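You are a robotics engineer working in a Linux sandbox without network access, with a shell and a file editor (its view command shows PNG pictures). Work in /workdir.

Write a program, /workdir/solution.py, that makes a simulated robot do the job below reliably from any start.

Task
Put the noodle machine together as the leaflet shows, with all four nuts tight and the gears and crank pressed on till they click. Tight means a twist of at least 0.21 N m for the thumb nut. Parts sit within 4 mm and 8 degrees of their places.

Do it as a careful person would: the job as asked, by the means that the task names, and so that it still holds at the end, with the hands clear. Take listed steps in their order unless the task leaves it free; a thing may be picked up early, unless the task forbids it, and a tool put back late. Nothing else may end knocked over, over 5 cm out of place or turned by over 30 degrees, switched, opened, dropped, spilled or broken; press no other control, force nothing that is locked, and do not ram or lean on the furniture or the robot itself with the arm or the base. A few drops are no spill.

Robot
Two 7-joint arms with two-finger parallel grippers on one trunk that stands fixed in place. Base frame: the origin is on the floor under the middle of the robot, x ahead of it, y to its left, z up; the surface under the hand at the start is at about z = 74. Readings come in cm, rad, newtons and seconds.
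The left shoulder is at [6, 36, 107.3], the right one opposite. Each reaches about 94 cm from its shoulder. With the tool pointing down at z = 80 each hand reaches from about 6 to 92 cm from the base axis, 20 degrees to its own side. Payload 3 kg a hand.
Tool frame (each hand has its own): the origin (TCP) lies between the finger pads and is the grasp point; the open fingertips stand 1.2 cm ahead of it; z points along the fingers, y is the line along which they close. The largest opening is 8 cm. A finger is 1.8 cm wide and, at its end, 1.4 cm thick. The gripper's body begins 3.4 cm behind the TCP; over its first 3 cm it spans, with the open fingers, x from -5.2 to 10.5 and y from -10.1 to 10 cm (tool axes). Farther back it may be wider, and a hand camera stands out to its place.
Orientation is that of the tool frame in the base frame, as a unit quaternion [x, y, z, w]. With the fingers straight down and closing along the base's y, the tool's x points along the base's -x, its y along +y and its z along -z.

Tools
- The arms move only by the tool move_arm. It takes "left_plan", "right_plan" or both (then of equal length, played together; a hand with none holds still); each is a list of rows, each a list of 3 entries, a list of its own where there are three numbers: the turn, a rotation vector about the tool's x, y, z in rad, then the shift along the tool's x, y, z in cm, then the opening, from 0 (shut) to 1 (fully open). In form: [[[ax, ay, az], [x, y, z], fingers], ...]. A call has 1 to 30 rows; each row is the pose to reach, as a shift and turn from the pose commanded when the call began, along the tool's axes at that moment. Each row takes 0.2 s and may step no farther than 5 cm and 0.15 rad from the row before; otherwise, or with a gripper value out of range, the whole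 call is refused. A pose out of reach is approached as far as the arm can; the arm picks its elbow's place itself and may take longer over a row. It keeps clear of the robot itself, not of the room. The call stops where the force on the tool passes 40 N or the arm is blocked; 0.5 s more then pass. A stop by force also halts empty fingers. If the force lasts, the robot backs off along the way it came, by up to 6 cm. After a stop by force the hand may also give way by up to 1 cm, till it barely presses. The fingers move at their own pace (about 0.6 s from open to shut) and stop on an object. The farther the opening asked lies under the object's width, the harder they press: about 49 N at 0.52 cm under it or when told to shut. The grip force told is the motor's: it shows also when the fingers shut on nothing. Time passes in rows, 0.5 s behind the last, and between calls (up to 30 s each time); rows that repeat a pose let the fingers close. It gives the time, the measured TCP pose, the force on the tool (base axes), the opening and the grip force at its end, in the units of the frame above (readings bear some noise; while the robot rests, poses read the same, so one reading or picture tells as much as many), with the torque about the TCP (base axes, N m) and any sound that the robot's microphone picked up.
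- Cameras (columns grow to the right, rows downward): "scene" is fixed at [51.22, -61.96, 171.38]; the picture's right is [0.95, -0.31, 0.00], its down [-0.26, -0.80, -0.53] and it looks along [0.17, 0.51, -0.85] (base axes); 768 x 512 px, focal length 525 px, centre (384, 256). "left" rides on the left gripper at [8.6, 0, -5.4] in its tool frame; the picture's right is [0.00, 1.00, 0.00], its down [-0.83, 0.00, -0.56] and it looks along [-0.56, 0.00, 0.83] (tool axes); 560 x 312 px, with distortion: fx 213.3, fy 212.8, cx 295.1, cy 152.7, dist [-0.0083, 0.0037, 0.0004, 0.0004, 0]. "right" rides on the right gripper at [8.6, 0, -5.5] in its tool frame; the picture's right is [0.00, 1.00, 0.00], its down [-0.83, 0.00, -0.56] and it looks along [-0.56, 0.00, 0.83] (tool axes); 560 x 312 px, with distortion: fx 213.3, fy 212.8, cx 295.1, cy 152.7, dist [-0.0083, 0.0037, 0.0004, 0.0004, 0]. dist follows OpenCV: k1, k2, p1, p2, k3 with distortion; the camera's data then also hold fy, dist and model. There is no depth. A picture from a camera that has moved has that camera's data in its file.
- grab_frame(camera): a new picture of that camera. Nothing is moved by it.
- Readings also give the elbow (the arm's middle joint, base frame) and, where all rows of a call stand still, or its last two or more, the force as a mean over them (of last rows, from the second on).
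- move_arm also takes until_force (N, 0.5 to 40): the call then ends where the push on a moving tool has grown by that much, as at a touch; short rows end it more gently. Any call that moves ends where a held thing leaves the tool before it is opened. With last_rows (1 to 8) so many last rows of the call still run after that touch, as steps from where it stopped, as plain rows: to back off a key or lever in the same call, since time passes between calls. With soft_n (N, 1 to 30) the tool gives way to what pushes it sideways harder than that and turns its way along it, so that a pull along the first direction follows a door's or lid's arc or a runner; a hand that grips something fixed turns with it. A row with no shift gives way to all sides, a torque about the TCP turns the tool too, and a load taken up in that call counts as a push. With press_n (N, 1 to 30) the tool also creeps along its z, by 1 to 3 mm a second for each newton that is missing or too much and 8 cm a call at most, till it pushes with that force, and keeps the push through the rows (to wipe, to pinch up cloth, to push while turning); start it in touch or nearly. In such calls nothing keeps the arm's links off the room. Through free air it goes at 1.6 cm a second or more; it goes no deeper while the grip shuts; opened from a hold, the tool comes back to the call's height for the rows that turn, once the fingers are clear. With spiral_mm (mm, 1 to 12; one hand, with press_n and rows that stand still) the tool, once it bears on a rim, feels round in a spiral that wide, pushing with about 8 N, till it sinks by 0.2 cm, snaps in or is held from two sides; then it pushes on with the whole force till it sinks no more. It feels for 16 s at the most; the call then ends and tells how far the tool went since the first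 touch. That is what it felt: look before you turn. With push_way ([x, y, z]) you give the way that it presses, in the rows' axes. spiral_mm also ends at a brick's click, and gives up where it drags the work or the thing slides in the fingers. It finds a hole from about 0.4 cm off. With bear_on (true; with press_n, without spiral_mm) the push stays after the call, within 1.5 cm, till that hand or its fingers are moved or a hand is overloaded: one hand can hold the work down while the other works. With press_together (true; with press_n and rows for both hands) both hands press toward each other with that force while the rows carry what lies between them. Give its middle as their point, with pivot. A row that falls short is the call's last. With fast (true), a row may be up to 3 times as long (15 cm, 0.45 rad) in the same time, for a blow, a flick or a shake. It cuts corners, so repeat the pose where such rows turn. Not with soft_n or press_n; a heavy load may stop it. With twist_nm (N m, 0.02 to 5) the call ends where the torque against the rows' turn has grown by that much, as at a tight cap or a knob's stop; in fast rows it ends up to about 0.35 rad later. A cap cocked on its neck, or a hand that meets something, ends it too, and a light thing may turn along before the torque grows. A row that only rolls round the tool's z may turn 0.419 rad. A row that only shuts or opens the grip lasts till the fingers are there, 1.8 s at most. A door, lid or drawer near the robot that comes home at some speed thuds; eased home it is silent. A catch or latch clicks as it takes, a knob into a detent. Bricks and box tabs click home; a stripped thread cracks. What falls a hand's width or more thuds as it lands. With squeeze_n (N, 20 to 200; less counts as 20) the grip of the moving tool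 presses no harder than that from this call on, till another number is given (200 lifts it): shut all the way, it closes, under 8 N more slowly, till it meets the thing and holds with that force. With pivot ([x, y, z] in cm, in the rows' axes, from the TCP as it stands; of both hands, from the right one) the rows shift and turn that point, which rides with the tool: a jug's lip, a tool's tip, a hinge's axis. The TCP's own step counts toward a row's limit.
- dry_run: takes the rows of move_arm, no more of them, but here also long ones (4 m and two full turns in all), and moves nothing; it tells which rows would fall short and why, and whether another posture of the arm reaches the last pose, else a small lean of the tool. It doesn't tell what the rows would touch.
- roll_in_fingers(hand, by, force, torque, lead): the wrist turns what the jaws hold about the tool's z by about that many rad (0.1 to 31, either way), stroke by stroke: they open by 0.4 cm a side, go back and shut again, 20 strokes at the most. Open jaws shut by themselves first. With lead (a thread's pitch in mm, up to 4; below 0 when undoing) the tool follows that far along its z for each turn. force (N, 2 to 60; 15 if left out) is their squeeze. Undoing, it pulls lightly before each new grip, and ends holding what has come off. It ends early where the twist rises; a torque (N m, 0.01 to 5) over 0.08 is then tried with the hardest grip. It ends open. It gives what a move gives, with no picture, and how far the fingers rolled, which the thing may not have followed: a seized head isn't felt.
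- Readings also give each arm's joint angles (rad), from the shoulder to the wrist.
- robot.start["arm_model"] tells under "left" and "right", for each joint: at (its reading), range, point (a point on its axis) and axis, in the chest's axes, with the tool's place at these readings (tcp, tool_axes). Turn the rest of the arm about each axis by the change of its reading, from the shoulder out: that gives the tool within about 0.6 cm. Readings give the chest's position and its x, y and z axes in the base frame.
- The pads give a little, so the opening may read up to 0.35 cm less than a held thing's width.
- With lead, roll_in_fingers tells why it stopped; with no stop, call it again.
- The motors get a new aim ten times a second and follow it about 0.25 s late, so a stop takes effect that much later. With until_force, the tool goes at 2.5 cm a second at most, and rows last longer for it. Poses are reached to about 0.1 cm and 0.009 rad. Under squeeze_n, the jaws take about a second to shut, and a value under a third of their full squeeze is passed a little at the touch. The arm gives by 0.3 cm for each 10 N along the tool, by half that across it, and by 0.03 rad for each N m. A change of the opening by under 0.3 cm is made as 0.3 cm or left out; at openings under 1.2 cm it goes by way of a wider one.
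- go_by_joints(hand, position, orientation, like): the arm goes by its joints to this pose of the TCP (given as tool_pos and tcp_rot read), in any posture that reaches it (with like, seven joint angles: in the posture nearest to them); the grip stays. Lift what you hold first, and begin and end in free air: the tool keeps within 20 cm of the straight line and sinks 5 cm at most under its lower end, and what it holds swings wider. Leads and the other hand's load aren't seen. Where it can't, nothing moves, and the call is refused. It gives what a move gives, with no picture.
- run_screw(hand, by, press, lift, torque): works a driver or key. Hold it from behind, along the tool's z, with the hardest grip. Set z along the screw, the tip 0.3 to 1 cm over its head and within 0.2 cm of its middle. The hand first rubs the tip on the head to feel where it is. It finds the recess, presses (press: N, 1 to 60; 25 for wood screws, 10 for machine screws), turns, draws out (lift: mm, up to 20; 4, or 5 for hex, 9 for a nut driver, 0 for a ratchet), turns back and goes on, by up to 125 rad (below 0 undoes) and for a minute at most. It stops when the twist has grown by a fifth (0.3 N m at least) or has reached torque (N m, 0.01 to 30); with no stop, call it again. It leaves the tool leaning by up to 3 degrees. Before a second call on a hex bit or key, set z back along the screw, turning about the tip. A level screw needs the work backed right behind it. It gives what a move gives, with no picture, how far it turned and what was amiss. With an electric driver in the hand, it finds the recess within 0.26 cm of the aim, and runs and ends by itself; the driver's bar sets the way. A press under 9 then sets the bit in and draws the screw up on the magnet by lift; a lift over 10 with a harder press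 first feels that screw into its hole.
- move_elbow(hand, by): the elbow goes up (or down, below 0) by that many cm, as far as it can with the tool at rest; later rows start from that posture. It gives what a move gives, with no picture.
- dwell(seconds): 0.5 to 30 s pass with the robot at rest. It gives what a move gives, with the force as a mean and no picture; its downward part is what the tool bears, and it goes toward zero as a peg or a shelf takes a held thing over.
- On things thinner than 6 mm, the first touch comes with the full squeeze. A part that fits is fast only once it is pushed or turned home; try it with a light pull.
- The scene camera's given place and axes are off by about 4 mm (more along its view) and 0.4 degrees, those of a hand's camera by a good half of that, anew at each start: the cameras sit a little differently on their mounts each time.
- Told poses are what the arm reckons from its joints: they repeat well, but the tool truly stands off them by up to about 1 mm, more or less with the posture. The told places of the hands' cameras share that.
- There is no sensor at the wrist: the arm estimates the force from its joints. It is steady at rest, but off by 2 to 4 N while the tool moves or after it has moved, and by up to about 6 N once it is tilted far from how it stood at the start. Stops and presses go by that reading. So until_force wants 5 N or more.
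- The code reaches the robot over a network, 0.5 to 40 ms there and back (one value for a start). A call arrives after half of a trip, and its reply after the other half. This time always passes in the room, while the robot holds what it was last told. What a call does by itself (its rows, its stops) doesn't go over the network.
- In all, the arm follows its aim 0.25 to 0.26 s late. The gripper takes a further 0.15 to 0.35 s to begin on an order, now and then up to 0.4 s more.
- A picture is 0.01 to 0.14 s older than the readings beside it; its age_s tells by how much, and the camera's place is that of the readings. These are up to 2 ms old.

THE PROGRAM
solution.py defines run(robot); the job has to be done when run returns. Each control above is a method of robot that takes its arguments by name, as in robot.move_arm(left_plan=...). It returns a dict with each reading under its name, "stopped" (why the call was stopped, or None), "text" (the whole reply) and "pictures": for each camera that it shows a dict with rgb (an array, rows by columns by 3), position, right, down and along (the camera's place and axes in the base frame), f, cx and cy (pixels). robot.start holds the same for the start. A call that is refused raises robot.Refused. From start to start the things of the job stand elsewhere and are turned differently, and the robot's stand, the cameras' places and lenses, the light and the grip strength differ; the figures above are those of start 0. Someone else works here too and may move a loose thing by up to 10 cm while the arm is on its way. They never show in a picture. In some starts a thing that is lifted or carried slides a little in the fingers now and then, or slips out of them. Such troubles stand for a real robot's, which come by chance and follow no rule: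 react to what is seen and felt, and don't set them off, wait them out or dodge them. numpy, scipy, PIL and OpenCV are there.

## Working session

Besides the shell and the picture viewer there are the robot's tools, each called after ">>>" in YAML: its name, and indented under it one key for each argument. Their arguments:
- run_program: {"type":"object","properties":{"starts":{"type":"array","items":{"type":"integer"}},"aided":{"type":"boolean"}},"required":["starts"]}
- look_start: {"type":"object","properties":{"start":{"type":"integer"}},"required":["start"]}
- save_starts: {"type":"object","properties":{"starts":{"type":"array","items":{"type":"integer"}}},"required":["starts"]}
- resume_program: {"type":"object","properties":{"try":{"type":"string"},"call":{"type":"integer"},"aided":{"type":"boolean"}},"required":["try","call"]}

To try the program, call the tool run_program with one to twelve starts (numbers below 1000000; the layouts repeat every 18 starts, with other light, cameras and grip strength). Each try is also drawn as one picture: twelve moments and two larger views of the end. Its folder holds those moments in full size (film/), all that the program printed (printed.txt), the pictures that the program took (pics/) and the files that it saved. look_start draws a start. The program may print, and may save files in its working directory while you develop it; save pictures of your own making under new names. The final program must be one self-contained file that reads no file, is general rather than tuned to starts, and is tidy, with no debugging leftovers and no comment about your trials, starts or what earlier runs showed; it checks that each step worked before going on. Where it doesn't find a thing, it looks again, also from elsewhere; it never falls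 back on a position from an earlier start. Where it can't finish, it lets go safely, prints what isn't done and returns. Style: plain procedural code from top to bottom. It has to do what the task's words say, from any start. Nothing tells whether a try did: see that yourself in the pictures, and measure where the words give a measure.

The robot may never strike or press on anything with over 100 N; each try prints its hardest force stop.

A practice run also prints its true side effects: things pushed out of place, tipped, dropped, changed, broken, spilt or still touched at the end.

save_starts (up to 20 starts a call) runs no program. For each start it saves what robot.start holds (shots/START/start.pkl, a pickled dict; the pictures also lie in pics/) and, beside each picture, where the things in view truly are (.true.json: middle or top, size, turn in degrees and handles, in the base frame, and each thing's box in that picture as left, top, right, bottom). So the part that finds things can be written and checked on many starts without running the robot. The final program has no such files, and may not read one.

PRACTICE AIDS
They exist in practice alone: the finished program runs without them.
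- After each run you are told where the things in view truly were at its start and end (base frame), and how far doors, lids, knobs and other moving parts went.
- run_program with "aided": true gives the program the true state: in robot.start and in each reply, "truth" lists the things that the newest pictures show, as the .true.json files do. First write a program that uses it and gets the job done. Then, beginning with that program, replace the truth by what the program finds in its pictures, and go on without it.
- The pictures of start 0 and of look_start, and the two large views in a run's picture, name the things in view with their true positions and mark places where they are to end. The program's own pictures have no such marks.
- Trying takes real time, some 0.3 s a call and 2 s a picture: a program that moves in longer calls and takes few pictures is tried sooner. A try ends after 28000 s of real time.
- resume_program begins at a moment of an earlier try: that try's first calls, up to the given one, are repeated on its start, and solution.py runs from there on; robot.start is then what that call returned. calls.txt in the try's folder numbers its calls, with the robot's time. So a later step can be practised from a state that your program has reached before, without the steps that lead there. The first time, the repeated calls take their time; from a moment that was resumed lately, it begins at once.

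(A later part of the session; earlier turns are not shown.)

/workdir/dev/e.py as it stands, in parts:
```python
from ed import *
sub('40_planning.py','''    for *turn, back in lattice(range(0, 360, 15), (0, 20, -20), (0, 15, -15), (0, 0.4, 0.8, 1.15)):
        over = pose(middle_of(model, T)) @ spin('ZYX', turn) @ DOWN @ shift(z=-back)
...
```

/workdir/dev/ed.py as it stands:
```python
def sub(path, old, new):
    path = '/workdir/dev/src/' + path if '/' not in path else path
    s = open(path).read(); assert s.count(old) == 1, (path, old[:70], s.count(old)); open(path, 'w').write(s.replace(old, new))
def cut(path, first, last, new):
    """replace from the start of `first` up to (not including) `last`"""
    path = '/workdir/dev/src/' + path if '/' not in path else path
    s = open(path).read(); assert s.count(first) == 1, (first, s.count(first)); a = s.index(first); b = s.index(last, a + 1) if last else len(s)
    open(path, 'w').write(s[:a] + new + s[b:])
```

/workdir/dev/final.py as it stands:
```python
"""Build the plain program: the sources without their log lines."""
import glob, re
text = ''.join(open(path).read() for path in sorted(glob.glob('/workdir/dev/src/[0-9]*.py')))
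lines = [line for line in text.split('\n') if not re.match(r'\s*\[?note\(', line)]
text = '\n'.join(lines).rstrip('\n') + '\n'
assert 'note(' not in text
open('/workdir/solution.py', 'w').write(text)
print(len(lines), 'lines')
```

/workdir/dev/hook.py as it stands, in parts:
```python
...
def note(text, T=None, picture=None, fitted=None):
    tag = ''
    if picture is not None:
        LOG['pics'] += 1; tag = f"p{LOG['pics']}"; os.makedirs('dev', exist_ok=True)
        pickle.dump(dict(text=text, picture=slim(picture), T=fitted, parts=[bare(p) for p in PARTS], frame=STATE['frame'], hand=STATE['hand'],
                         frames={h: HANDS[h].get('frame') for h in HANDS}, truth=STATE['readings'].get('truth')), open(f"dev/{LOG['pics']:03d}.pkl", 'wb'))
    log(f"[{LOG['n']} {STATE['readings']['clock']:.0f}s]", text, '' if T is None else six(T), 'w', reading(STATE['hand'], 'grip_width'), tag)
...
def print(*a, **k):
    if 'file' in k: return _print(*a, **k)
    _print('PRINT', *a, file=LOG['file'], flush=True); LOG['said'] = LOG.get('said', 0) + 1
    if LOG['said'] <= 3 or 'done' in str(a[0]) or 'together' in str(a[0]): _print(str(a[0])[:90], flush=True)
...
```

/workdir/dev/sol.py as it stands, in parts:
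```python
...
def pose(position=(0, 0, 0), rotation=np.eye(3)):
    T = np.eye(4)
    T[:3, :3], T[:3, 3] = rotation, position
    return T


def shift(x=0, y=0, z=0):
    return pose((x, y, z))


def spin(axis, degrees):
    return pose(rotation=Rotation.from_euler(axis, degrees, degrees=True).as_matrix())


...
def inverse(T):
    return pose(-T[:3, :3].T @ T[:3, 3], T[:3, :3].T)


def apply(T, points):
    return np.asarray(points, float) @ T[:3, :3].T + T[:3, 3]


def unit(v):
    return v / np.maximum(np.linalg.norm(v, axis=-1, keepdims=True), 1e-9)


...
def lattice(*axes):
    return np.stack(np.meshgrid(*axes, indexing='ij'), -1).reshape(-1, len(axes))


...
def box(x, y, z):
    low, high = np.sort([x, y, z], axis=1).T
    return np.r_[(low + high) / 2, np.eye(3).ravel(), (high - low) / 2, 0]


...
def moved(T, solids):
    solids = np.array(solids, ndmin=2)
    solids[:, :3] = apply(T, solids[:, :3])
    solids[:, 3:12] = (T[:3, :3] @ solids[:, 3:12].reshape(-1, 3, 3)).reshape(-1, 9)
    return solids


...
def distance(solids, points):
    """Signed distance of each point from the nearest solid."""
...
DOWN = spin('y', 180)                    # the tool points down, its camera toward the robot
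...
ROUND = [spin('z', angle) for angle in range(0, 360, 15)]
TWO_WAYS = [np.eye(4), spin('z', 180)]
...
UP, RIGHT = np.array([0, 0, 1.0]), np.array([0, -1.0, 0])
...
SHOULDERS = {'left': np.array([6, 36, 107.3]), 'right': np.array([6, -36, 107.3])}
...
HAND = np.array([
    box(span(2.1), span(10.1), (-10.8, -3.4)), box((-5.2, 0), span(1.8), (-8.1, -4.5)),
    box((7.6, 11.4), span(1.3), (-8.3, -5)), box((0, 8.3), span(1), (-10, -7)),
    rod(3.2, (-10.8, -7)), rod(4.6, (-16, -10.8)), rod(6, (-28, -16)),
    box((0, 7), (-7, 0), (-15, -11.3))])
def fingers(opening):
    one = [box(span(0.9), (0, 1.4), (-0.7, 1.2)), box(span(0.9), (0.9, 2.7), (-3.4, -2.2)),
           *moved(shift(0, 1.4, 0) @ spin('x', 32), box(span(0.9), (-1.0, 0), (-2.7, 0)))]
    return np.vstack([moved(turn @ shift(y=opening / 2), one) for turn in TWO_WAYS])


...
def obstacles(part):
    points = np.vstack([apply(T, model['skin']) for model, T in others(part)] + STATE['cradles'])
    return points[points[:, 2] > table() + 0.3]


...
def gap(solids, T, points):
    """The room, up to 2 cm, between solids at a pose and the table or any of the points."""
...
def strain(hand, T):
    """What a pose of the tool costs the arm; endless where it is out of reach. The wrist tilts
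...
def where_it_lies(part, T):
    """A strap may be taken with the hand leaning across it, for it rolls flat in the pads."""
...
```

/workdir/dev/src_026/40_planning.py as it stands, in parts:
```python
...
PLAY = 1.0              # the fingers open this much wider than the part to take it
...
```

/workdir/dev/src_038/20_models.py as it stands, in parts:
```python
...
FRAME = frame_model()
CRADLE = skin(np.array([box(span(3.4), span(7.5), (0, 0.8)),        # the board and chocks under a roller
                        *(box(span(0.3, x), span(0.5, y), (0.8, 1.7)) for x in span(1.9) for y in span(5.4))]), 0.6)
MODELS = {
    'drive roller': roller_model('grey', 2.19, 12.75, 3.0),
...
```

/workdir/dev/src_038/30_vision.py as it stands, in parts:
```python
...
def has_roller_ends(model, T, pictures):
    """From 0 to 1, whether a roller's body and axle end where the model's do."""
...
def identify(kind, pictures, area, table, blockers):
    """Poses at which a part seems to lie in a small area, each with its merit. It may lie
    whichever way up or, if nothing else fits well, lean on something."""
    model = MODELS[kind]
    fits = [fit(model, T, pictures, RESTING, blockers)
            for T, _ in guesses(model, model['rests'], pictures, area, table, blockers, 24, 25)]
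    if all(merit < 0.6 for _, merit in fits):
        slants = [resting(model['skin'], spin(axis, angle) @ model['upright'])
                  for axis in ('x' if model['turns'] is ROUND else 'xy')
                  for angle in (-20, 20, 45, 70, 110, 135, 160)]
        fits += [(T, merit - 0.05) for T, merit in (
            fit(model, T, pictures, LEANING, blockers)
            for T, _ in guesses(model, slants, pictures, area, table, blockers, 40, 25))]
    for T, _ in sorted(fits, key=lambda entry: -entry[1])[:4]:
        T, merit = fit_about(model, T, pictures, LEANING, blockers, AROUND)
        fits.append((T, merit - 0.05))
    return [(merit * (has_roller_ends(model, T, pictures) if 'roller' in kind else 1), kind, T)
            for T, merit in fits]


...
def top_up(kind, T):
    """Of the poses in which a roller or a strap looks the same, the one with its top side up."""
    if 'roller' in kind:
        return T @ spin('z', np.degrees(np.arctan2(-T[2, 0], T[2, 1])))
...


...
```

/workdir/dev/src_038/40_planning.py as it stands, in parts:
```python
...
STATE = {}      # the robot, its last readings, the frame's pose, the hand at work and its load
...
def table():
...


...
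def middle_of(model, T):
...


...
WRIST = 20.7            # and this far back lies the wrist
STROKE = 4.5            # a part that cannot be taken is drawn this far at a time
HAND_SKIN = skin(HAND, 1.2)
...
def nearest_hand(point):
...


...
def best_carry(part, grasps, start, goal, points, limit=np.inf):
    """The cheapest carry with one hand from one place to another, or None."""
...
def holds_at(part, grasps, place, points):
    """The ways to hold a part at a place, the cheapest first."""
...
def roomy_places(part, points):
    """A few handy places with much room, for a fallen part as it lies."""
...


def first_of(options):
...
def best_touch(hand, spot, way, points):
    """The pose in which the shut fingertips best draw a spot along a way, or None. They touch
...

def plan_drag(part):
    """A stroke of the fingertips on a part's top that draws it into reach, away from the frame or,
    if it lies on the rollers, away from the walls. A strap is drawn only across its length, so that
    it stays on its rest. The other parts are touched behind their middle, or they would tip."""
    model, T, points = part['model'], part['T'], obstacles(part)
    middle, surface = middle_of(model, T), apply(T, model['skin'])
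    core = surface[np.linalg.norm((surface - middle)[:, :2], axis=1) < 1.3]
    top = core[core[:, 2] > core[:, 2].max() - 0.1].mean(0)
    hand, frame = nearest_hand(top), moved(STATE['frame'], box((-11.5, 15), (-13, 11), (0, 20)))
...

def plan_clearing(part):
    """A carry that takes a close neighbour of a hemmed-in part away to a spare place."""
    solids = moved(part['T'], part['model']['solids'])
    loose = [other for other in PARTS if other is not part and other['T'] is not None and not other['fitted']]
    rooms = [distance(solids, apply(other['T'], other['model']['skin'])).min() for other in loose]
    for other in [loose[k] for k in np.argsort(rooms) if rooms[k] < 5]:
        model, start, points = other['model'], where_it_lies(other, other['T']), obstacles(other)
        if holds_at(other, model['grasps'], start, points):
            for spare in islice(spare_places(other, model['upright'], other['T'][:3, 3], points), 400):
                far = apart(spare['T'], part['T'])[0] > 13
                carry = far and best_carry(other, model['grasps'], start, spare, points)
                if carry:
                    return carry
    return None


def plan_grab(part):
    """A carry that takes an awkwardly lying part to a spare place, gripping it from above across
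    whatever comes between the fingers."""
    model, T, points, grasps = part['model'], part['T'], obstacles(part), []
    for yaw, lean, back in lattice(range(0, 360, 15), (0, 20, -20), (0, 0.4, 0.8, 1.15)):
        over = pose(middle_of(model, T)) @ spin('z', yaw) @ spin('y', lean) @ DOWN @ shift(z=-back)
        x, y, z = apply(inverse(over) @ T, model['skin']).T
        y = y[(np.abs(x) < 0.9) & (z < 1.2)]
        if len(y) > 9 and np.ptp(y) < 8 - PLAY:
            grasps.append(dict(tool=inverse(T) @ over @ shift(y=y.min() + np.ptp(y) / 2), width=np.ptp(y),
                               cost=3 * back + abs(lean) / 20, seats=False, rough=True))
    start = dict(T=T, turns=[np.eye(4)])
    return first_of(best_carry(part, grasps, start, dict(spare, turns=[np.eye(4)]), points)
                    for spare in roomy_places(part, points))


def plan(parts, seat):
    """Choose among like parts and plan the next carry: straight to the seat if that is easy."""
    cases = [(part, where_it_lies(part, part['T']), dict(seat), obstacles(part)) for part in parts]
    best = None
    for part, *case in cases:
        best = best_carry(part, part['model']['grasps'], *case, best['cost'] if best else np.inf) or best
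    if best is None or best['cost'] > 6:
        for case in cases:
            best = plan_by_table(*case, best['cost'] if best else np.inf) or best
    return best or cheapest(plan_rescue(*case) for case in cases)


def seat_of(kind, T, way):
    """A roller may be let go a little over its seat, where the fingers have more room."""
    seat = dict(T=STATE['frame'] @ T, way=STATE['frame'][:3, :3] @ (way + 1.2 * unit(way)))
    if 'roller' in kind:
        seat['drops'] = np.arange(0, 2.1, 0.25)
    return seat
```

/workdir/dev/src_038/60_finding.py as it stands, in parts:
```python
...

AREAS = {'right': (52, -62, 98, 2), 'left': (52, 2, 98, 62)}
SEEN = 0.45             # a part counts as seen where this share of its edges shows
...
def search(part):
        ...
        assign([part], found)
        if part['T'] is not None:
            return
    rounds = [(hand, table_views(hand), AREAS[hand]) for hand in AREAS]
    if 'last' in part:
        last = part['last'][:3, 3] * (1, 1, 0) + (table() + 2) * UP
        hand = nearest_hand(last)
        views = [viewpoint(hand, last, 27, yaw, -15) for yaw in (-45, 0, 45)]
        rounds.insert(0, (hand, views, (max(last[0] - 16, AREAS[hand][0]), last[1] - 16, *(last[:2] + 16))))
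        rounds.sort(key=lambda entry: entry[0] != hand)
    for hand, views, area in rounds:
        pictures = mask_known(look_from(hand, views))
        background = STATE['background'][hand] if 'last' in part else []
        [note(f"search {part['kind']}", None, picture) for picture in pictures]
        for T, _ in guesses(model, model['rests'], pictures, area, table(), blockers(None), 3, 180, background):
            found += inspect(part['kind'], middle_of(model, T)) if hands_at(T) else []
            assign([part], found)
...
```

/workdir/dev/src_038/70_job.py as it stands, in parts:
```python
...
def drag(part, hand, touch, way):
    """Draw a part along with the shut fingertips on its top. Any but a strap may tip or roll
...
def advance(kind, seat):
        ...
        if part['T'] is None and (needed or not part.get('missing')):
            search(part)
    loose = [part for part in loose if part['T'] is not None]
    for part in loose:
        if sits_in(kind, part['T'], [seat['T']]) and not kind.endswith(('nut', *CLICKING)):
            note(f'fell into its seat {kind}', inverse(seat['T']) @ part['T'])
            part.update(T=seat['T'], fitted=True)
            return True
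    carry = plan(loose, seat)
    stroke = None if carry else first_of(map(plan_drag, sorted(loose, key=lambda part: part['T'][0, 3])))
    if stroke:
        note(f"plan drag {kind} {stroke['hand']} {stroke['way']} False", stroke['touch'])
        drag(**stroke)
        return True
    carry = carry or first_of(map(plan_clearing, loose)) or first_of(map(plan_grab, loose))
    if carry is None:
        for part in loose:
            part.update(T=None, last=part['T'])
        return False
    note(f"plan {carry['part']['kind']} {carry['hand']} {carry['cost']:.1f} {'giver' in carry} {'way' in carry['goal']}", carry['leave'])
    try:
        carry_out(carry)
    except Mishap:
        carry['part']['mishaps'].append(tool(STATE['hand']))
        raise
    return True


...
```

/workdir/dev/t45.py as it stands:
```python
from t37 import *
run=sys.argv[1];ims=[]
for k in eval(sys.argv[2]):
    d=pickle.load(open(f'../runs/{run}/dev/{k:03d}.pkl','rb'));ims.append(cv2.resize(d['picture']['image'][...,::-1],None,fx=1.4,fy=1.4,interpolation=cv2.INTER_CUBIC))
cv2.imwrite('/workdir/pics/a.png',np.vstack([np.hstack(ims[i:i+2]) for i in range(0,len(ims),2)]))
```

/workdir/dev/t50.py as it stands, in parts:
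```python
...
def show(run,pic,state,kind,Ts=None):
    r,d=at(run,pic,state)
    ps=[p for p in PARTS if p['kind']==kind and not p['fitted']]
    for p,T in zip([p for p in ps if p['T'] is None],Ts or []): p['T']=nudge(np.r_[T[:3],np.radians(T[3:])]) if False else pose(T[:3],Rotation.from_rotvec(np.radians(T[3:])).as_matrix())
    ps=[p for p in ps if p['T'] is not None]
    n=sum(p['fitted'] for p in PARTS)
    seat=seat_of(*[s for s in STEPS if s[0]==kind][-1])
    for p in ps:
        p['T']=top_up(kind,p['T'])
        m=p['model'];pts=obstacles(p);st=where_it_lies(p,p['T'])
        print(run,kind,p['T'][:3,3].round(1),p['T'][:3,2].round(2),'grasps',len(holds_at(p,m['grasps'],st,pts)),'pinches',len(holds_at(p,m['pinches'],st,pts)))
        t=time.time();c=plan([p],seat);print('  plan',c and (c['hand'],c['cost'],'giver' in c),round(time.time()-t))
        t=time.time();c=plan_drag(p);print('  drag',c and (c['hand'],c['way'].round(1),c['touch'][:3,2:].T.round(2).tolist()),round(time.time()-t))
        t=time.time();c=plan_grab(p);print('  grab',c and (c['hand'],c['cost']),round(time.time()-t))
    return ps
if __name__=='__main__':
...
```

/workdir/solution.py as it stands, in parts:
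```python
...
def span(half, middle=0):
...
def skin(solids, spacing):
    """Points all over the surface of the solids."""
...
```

```bash
cd /workdir/dev; cat > t51.py <<'E'
from t50 import *
p=show('038_start120',172,9,'strap',[np.array([84,25.17,75.18,101.42,-141.48,-7.17])])[0]
print(p['T'].round(2))
m=p['model'];pts=obstacles(p);st=where_it_lies(p,p['T'])
for g in m['grasps']:
    best=[]
    for turn in st['turns']:
        T=p['T']@turn@g['tool']
        best.append((round(gap(np.vstack([fingers(1.8),fingers(2.8)]),T,pts),2),round(gap(np.vstack([fingers(1.8),fingers(2.8)]),T,pts[:0]),2),round(gap(HAND,T,pts),2),round(strain('left',T),1)))
    print(g['tool'][:3,3].round(2),sorted(best,reverse=True)[:2])
E
OMP_NUM_THREADS=1 timeout 500 python3 t51.py; python3 t45.py 038_start120 "[170,171,172,176]"
```

```text
038_start120 strap [83.9 25.2 74.4] [ 0.13 -0.01  0.99] grasps 0 pinches 0
  plan None 0
  drag None 0
  grab None 1
[[-0.32  0.94  0.13 83.9 ]
 [-0.95 -0.32 -0.01 25.18]
 [ 0.03 -0.13  0.99 74.39]
 [ 0.    0.    0.    1.  ]]
[-0.67  0.    1.  ] [(np.float64(-0.01), np.float64(-0.01), 2, inf), (np.float64(-0.04), np.float64(-0.04), 2, np.float64(0.1))]
[0.67 0.   1.  ] [(np.float64(-0.01), np.float64(-0.01), 2, inf), (np.float64(-0.04), np.float64(-0.04), 2, np.float64(0.5))]
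[-0.67  0.    1.1 ] [(np.float64(-0.05), np.float64(-0.05), 2, np.float64(0.6)), (np.float64(-0.05), np.float64(-0.05), 2, np.float64(0.2))]
[-0.67  0.    1.1 ] [(np.float64(-0.0), np.float64(-0.0), 2, np.float64(0.5)), (np.float64(-0.0), np.float64(-0.0), 2, np.float64(0.1))]
[0.67 0.   1.1 ] [(np.float64(-0.0), np.float64(-0.0), 2, np.float64(0.5)), (np.float64(-0.0), np.float64(-0.0), 2, np.float64(0.2))]
[0.67 0.   1.1 ] [(np.float64(-0.05), np.float64(-0.05), 2, np.float64(0.5)), (np.float64(-0.05), np.float64(-0.05), 2, np.float64(0.1))]
[-0.67  0.    1.3 ] [(np.float64(0.02), np.float64(0.1), 2, inf), (np.float64(0.02), np.float64(0.05), 2, inf)]
[0.67 0.   1.3 ] [(np.float64(0.02), np.float64(0.1), 2, inf), (np.float64(0.02), np.float64(0.05), 2, inf)]
[-0.67  0.    1.4 ] [(np.float64(0.04), np.float64(0.04), 2, inf), (np.float64(0.04), np.float64(0.04), 2, inf)]
[-0.67  0.    1.4 ] [(np.float64(0.06), np.float64(0.09), 2, inf), (np.float64(0.05), np.float64(0.08), 2, inf)]
[0.67 0.   1.4 ] [(np.float64(0.06), np.float64(0.09), 2, inf), (np.float64(0.05), np.float64(0.08), 2, inf)]
[0.67 0.   1.4 ] [(np.float64(0.04), np.float64(0.04), 2, inf), (np.float64(0.04), np.float64(0.04), 2, inf)]
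```

View /workdir/pics/a.png

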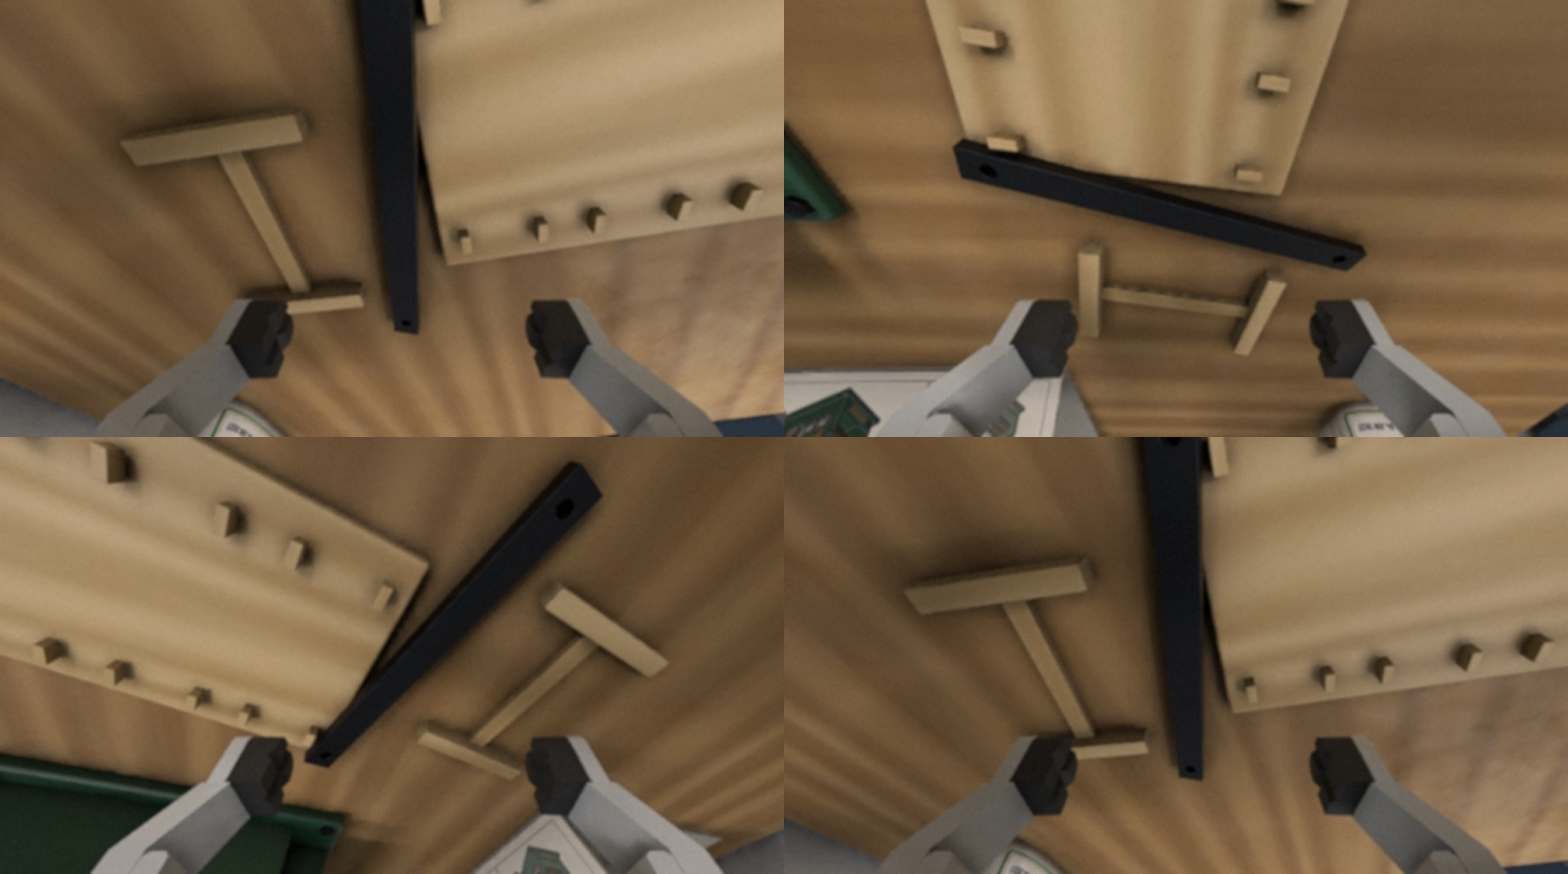

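```bash
cd /workdir/dev; python3 - <<'E'
from ed import *
cut('40_planning.py','def plan_drag(part):','def plan_clearing(part):','''def lies_high(part):
    return apply(part['T'], part['model']['skin'])[:, 2].min() > table() + 6


def can_slide(part, T, way, points):
    """Whether a part can go a way from a pose and stay on the table. A roller gets over its chocks."""
    lift = 0.4 if lies_high(part) else 1.0 * ('roller' in part['kind'])
    stations = [pose(share * way + (2 + lift) * UP) @ T for share in (0.5, 1)]
    return (middle_of(part['model'], stations[1])[0] > min(EDGE + 4, middle_of(part['model'], T)[0])
            and all(gap(part['model']['solids'], station, points + 2 * UP) > 0.1 for station in stations))


def top_of(part):
    surface = apply(part['T'], part['model']['skin'])
    core = surface[np.linalg.norm((surface - surface.mean(0))[:, :2], axis=1) < 1.3]
    return core[core[:, 2] > core[:, 2].max() - 0.1].mean(0)


def plan_stroke(part, way, points):
    """A stroke of the fingertips on a part's top that draws it along a way, or None.
    Any part but a strap is touched behind its middle, or it would tip."""
    model, top = part['model'], top_of(part)
    hand, surface = nearest_hand(top), apply(part['T'], model['skin'])
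    ahead = (0.18 if part['kind'] == 'strap' else -0.45) * unit(way)
    in_the_way = np.vstack([points, surface[surface[:, 2] > top[2] + 0.4]])
    for aside in (0, 2, -2):
        spot = top + aside * unit(np.cross(UP, way))
        if not aside or distance(moved(part['T'], model['solids']), spot[None])[0] < 0.1:
            touch = best_touch(hand, spot + ahead, way, in_the_way)
            if touch is not None:
                return dict(part=part, hand=hand, touch=touch, way=way)
    return None


def plan_drag(part):
    """A stroke that draws a part into reach, away from the frame or, if it lies on the rollers,
    away from the walls. A strap is drawn only across its length, so that it stays on its rest."""
    T, top, points = part['T'], top_of(part), obstacles(part)
    frame = moved(STATE['frame'], box((-11.5, 15), (-13, 11), (0, 20)))

    def awkward(way):
        if lies_high(part):
            return abs(apply(inverse(STATE['frame']), top + way)[1])
        far = np.linalg.norm((top + way - SHOULDERS[nearest_hand(top)])[:2])
        return 2 * max(0, far - 76) + max(0, 12 - distance(frame, (top + way)[None])[0])

    turns = [T @ turn for turn in TWO_WAYS] if part['kind'] == 'strap' else ROUND
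    ways = sorted((STROKE * unit(turn[:3, 1] * (1, 1, 0)) for turn in turns), key=awkward)
    return first_of(plan_stroke(part, way, points) for way in ways
                    if awkward(way) < awkward(0) - 1 and can_slide(part, T, way, points))


def plan_long_drag(part):
    """The first stroke of the shortest straight way to where a part can be taken."""
    model, T, points = part['model'], part['T'], obstacles(part)
    ways, grasps = [STROKE * turn[:3, 1] for turn in ROUND], model['grasps'] + model['pinches']
    for done in range(1 if lies_high(part) else 6):
        ways = [way for way in ways if can_slide(part, pose(done * way) @ T, way, points)]
        ends = [holds_at(part, grasps, where_it_lies(part, pose((done + 1) * way) @ T), points) for way in ways]
        best = sorted((k for k in range(len(ways)) if ends[k]), key=lambda k: -len(ends[k]))
        stroke = first_of(plan_stroke(part, ways[k], points) for k in best)
        if stroke:
            return stroke
    return None


''')
cut('40_planning.py','def plan_grab(part):','def plan(parts, seat):','''def plan_grab(part):
    """A carry that takes an awkwardly lying part to a spare place, gripping it from above across
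    whatever comes between the fingers, at its middle or a little along it."""
    model, T, points, grasps = part['model'], part['T'], obstacles(part), []
    size = np.ptp(model['skin'], axis=0)
    length = size.max() * T[:3, size.argmax()]
    for share, yaw, lean, back in lattice((0, -0.2, 0.2), range(0, 360, 15), (0, 20, -20), (0, 0.4, 0.8, 1.1)):
        over = pose(middle_of(model, T) + share * length) @ spin('z', yaw) @ spin('y', lean) @ DOWN
        over = over @ shift(z=-back)
        x, y, z = apply(inverse(over) @ T, model['skin']).T
        y = y[(np.abs(x) < 0.9) & (z < 1.2)]
        if len(y) > 4 and np.ptp(y) < min(8 - PLAY, size.max() + 0.3):
            grasps.append(dict(tool=inverse(T) @ over @ shift(y=y.min() + np.ptp(y) / 2), width=np.ptp(y),
                               cost=3 * back + abs(lean) / 20 + 9 * abs(share) + np.ptp(y) / 2,
                               seats=False, rough=True))
    start = dict(T=T, turns=[np.eye(4)])
    return first_of(best_carry(part, grasps, start, dict(spare, turns=[np.eye(4)]), points)
                    for spare in roomy_places(part, points))


''')
sub('40_planning.py',"STROKE = 4.5 ","EDGE = 52               # about here the table begins\nSTROKE = 4.5 ")
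sub('60_finding.py',"AREAS = {'right': (52, -62, 98, 2), 'left': (52, 2, 98, 62)}","AREAS = {'right': (EDGE, -62, 98, 2), 'left': (EDGE, 2, 98, 62)}")
sub('60_finding.py',"(max(last[0] - 16, AREAS[hand][0]),","(max(last[0] - 16, EDGE),")
sub('30_vision.py',"""    return [(merit * (has_roller_ends(model, T, pictures) if 'roller' in kind else 1), kind, T)
            for T, merit in fits]""","""    return [(merit * (has_roller_ends(model, T, pictures) if 'roller' in kind else 1), kind, top_up(kind, T))
            for T, merit in fits]""")
E
sh build.sh; sed -i "s/^    return ps/        t=time.time();c=plan_long_drag(p);print('  long',c and (c['hand'],c['way'].round(1),c['touch'][:3,2:].T.round(2).tolist()),round(time.time()-t))\n    return ps/" t50.py; OMP_NUM_THREADS=1 timeout 570 python3 t50.py
```

```text
038_start119 strap [78.   8.2 74. ] [ 0. -0.  1.] grasps 0 pinches 0
  plan None 0
  drag None 0
  grab None 1
  long None 4
038_start120 strap [83.9 25.2 74.4] [ 0.13 -0.01  0.99] grasps 0 pinches 0
  plan None 0
  drag None 0
  grab ('left', np.float64(8.9347778581022)) 1
  long ('left', array([ 2.3, -3.9,  0. ]), [[0.15, 0.55, -0.82], [83.45, 25.0, 76.76]]) 2
038_start119 grooved roller [65.2 22.  76.6] [-0.17 -0.99  0.  ] grasps 0 pinches 0
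  plan None 1
  drag None 0
  grab None 4
  long ('left', array([-4.3,  1.2,  0. ]), [[0.62, -0.17, -0.77], [65.47, 21.41, 79.83]]) 14
038_start119 grooved roller [69.  23.2 76.9] [-0.16 -0.99 -0.05] grasps 0 pinches 0
  plan None 1
  drag None 0
  grab None 4
  long ('left', array([3.9, 2.3, 0. ]), [[-0.56, -0.32, -0.77], [68.72, 23.01, 80.13]]) 11
```

```bash
cd /workdir/dev; cat > t51.py <<'E'
from t50 import *
p=show('038_start119',294,9,'strap',[np.array([77.95,8.21,73.96,0.01,0.03,0.9])])[0]
m=p['model'];pts=obstacles(p);T=p['T']
for ang in (0,15,30,45,90,150,165,180):
    way=4.5*np.array([np.cos(np.radians(ang)),np.sin(np.radians(ang)),0])
    print(ang,[(bool(can_slide(p,pose(d*way)@T,way,pts)),len(holds_at(p,m['grasps'],where_it_lies(p,pose((d+1)*way)@T),pts))) for d in range(6)], plan_stroke(p,way,pts) is not None)
E
OMP_NUM_THREADS=1 timeout 500 python3 t51.py
```

```text
038_start119 strap [78.   8.2 74. ] [ 0. -0.  1.] grasps 0 pinches 0
  plan None 0
  drag None 0
  grab None 1
  long None 4
0 [(True, 0), (True, 0), (True, 0), (True, 0), (True, 0), (True, 0)] True
15 [(True, 0), (True, 0), (False, 0), (True, 0), (True, 0), (True, 0)] True
30 [(True, 0), (False, 0), (False, 0), (False, 0), (True, 0), (True, 0)] True
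45 [(False, 0), (False, 2), (False, 0), (False, 0), (False, 0), (True, 0)] True
90 [(False, 0), (False, 0), (False, 0), (False, 0), (False, 6), (True, 6)] False
150 [(False, 0), (False, 0), (False, 0), (False, 0), (False, 0), (False, 0)] False
165 [(True, 0), (False, 0), (False, 0), (False, 0), (False, 0), (False, 12)] False
180 [(True, 0), (True, 0), (True, 0), (True, 0), (False, 12), (False, 12)] False
```

```bash
cd /workdir/dev; python3 - <<'E'
from ed import *
cut('70_job.py',"    carry = plan(loose, seat)\n    stroke =","    note(f\"plan {carry['part']['kind']}",'''    carry = first_of(options(loose, seat))
    if carry is None:
        for part in loose:
            part.update(T=None, last=part['T'])
        return False
    if 'touch' in carry:
        note(f"plan drag {kind} {carry['hand']} {carry['way']} False", carry['touch'])
        drag(**carry)
        return True
''')
sub('40_planning.py','def seat_of(kind, T, way):','''def options(parts, seat):
    """Carries or strokes that bring one of some like parts on, the likeliest to work first.
    Rollers are taken from the back, so that none is carried over another."""
    parts = sorted(parts, key=lambda part: part['T'][0, 3])
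    for choice in [[part] for part in parts[::-1]] if parts and 'roller' in parts[0]['kind'] else [parts]:
        yield plan(choice, seat)
    for planner in (plan_drag, plan_clearing, plan_grab):
        yield from map(planner, parts)
    yield from map(plan_long_drag, parts[::-1])


def seat_of(kind, T, way):''')
E
grep -n "options" src/*.py | grep -v "\*\*options" | head -30
```

```text
src/40_planning.py:125:        options = [(pose(drop * UP) @ place['T'] @ turn @ grasp['tool'], drop)
src/40_planning.py:127:        options = [(T, drop) for T, drop in options if abs(T[2, 1]) < 0.6 or 'way' in place]
src/40_planning.py:128:        costs = [strain(hand, T) + 1.5 * drop + misgiving(part, T) for T, drop in options]
src/40_planning.py:132:                cost = costs[index] + crowding(options[index][0], grasp['width'], points, place)
src/40_planning.py:133:                best = (cost, options[index][0]) if cost < best[0] else best
src/40_planning.py:185:        options = [pose(spot + height * UP) @ spin('x', -side * tilt) @ DOWN @ spin('z', roll)
src/40_planning.py:187:        options = [(strain(giver['hand'], T) + strain(carry['hand'], T @ taker) + abs((T @ taker)[0, 2]), T)
src/40_planning.py:188:                   for T in options if side * (T @ taker)[1, 2] > 0.5]
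src/40_planning.py:189:        for cost, T in sorted(options, key=lambda option: option[0])[:8]:
src/40_planning.py:198:    model, seconds, options = part['model'], {}, []
src/40_planning.py:207:                    options.append(dict(second, giver=first, taker=taker, cost=cost))
src/40_planning.py:208:    for carry in sorted(options, key=lambda carry: carry['cost'])[:300]:
src/40_planning.py:249:def first_of(options):
src/40_planning.py:250:    return next(filter(None, options), None)
src/40_planning.py:420:def options(parts, seat):
src/70_job.py:305:    carry = first_of(options(loose, seat))
```

```bash
cd /workdir/dev; sed -i 's/^def options(parts, seat):/def proposals(parts, seat):/' src/40_planning.py; sed -i 's/first_of(options(loose, seat))/first_of(proposals(loose, seat))/' src/70_job.py; sh build.sh; awk 'length>112' src/*.py | grep -v 'note('; (OMP_NUM_THREADS=1 timeout 560 python3 mock.py "range(0,9)" > m1.txt 2>&1 &  OMP_NUM_THREADS=1 timeout 560 python3 mock.py "range(9,18)" > m2.txt 2>&1; wait); tail -n 30 m1.txt m2.txt | cut -c1-220
```

```text
                        *(box(span(0.3, x), span(0.5, y), (0.8, 1.7)) for x in span(1.9) for y in span(5.4))]), 0.6)
==> m1.txt <==
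0 cpu 27 robot 1890 calls 436 fitted 20 ['plan drag strap left [-4.5  0.1 -0. ] False [92. 22.]', 'plan nut right 0.3 False False [ 58. -20.]', 'plan nut right 1.8 False False [ 68. -24.]', 'plan chute right 2.2 False Fa
1 cpu 28 robot 1879 calls 432 fitted 20 ['plan short keeper right 2.2 False False [ 62. -26.]', 'plan drag strap left [-4.5  -0.05 -0.  ] False [92. 26.]', 'plan nut right 0.7 False False [ 60. -22.]', 'plan nut right 2.
2 cpu 23 robot 1863 calls 425 fitted 20 ['plan drag strap left [-4.49  0.31  0.  ] False [92. 20.]', 'plan nut right 0.3 False False [ 58. -20.]', 'plan nut right 0.9 False False [ 68. -24.]']
3 cpu 21 robot 1867 calls 424 fitted 20 ['plan drag strap left [-4.39 -1.    0.  ] False [92. 18.]', 'plan nut right 0.3 False False [ 58. -20.]', 'plan chute right 3.6 False False [ 87. -30.]']
4 cpu 25 robot 1884 calls 436 fitted 20 ['plan drag strap left [-4.48  0.38 -0.  ] False [91. 19.]', 'plan nut right 0.3 False False [ 58. -20.]', 'plan nut right 1.9 False False [ 68. -24.]', 'plan chute right 2.8 False
5 cpu 28 robot 1865 calls 422 fitted 20 ['plan drag strap left [-4.38  1.02 -0.  ] False [93. 20.]', 'plan nut right 0.3 False False [ 58. -20.]', 'plan nut right 2.9 False False [ 68. -24.]']
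6 cpu 19 robot 1830 calls 411 fitted 20 ['plan nut right 0.3 False False [ 58. -20.]']
7 cpu 26 robot 1854 calls 424 fitted 20 ['plan drag strap left [-4.46 -0.6   0.  ] False [93. 22.]', 'plan nut right 0.3 False False [ 58. -20.]', 'plan nut right 2.0 False False [ 68. -24.]']
8 cpu 17 robot 1838 calls 410 fitted 20 ['plan drag strap left [-4.5  -0.12  0.  ] False [92. 23.]', 'plan nut right 0.7 False False [ 60. -22.]']

==> m2.txt <==
9 cpu 17 robot 1836 calls 416 fitted 20 ['plan drag strap left [-4.43 -0.78  0.  ] False [91. 16.]', 'plan nut right 0.7 False False [ 60. -22.]']
10 cpu 14 robot 1826 calls 413 fitted 20 ['plan short keeper right 2.9 False False [ 62. -12.]', 'plan drag strap left [-4.32 -1.27 -0.  ] False [94. 36.]']
11 cpu 26 robot 1858 calls 422 fitted 20 ['plan drag strap left [-4.45 -0.66 -0.  ] False [92. 28.]', 'plan nut right 0.7 False False [ 60. -22.]', 'plan nut right 1.9 False False [ 68. -24.]']
12 cpu 29 robot 1873 calls 426 fitted 20 ['plan drag strap left [-4.41  0.9   0.  ] False [93. 24.]', 'plan nut right 0.3 False False [ 58. -20.]', 'plan nut right 1.1 False False [ 68. -24.]']
13 cpu 29 robot 1879 calls 430 fitted 20 ['plan drag strap left [-4.49 -0.31  0.  ] False [92. 20.]', 'plan nut right 0.3 False False [ 58. -20.]', 'plan nut right 4.2 False False [ 64. -26.]']
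14 cpu 27 robot 1874 calls 425 fitted 20 ['plan drag strap left [-4.48  0.37 -0.  ] False [91. 21.]', 'plan nut right 0.3 False False [ 58. -20.]', 'plan nut right 3.3 False False [ 63. -24.]']
15 cpu 25 robot 1849 calls 417 fitted 20 ['plan short keeper right 1.9 False False [ 62. -22.]', 'plan drag strap left [-4.44 -0.72 -0.  ] False [93. 20.]', 'plan nut right 0.7 False False [ 60. -22.]']
16 cpu 18 robot 1849 calls 413 fitted 20 ['plan drag strap left [-4.5  -0.03  0.  ] False [92. 20.]', 'plan nut right 0.3 False False [ 58. -20.]']
17 cpu 18 robot 1851 calls 416 fitted 20 ['plan drag strap left [-4.5  -0.17  0.  ] False [92. 29.]', 'plan nut right 0.3 False False [ 58. -20.]']
```

```bash
cd /workdir/dev; python3 - <<'E'
from ed import *
cut('20_models.py',"CRADLE = skin(","MODELS = {",'''CHOCKS = [box(span(0.3, x), span(0.5, y), (0.8, 1.7)) for x in span(1.9) for y in span(5.4)]
CRADLE = skin(np.array([box(span(3.4), span(7.5), (0, 0.8)), *CHOCKS]), 0.6)      # what a roller lies on
''')
E
sh build.sh; python3 final.py; cp -r src src_039; cp /workdir/solution.py final_039.py; python3 -c "
import ast;s=open('/workdir/solution.py').read();ast.parse(s);print(len(s.split('\n')),max(map(len,s.split('\n'))),'note(' in s)"; OMP_NUM_THREADS=1 timeout 200 python3 mock.py "[3]" | cut -c1-100; python3 final.py; head -20 /workdir/solution.py
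```

```text
2035 lines
2035 112 False
3 cpu 20 robot 1867 calls 424 fitted 20 ['plan drag strap left [-4.39 -1.    0.  ] False [92. 18.]',
2035 lines
"""Put the noodle machine together.

Every part is modelled as a few boxes and rods. The hand cameras find the parts by colour and
fit the models to their edges. Each part is then picked, measured in the fingers, felt into its
seat and looked at again. Lengths are in cm and angles in degrees; poses are 4 x 4 matrices.
"""
import re
from collections import Counter
from itertools import islice

import cv2
import numpy as np
from scipy.ndimage import map_coordinates, maximum_filter1d
from scipy.spatial.transform import Rotation


# ------------------------------------------------------------------ poses

def pose(position=(0, 0, 0), rotation=np.eye(3)):
    T = np.eye(4)
```

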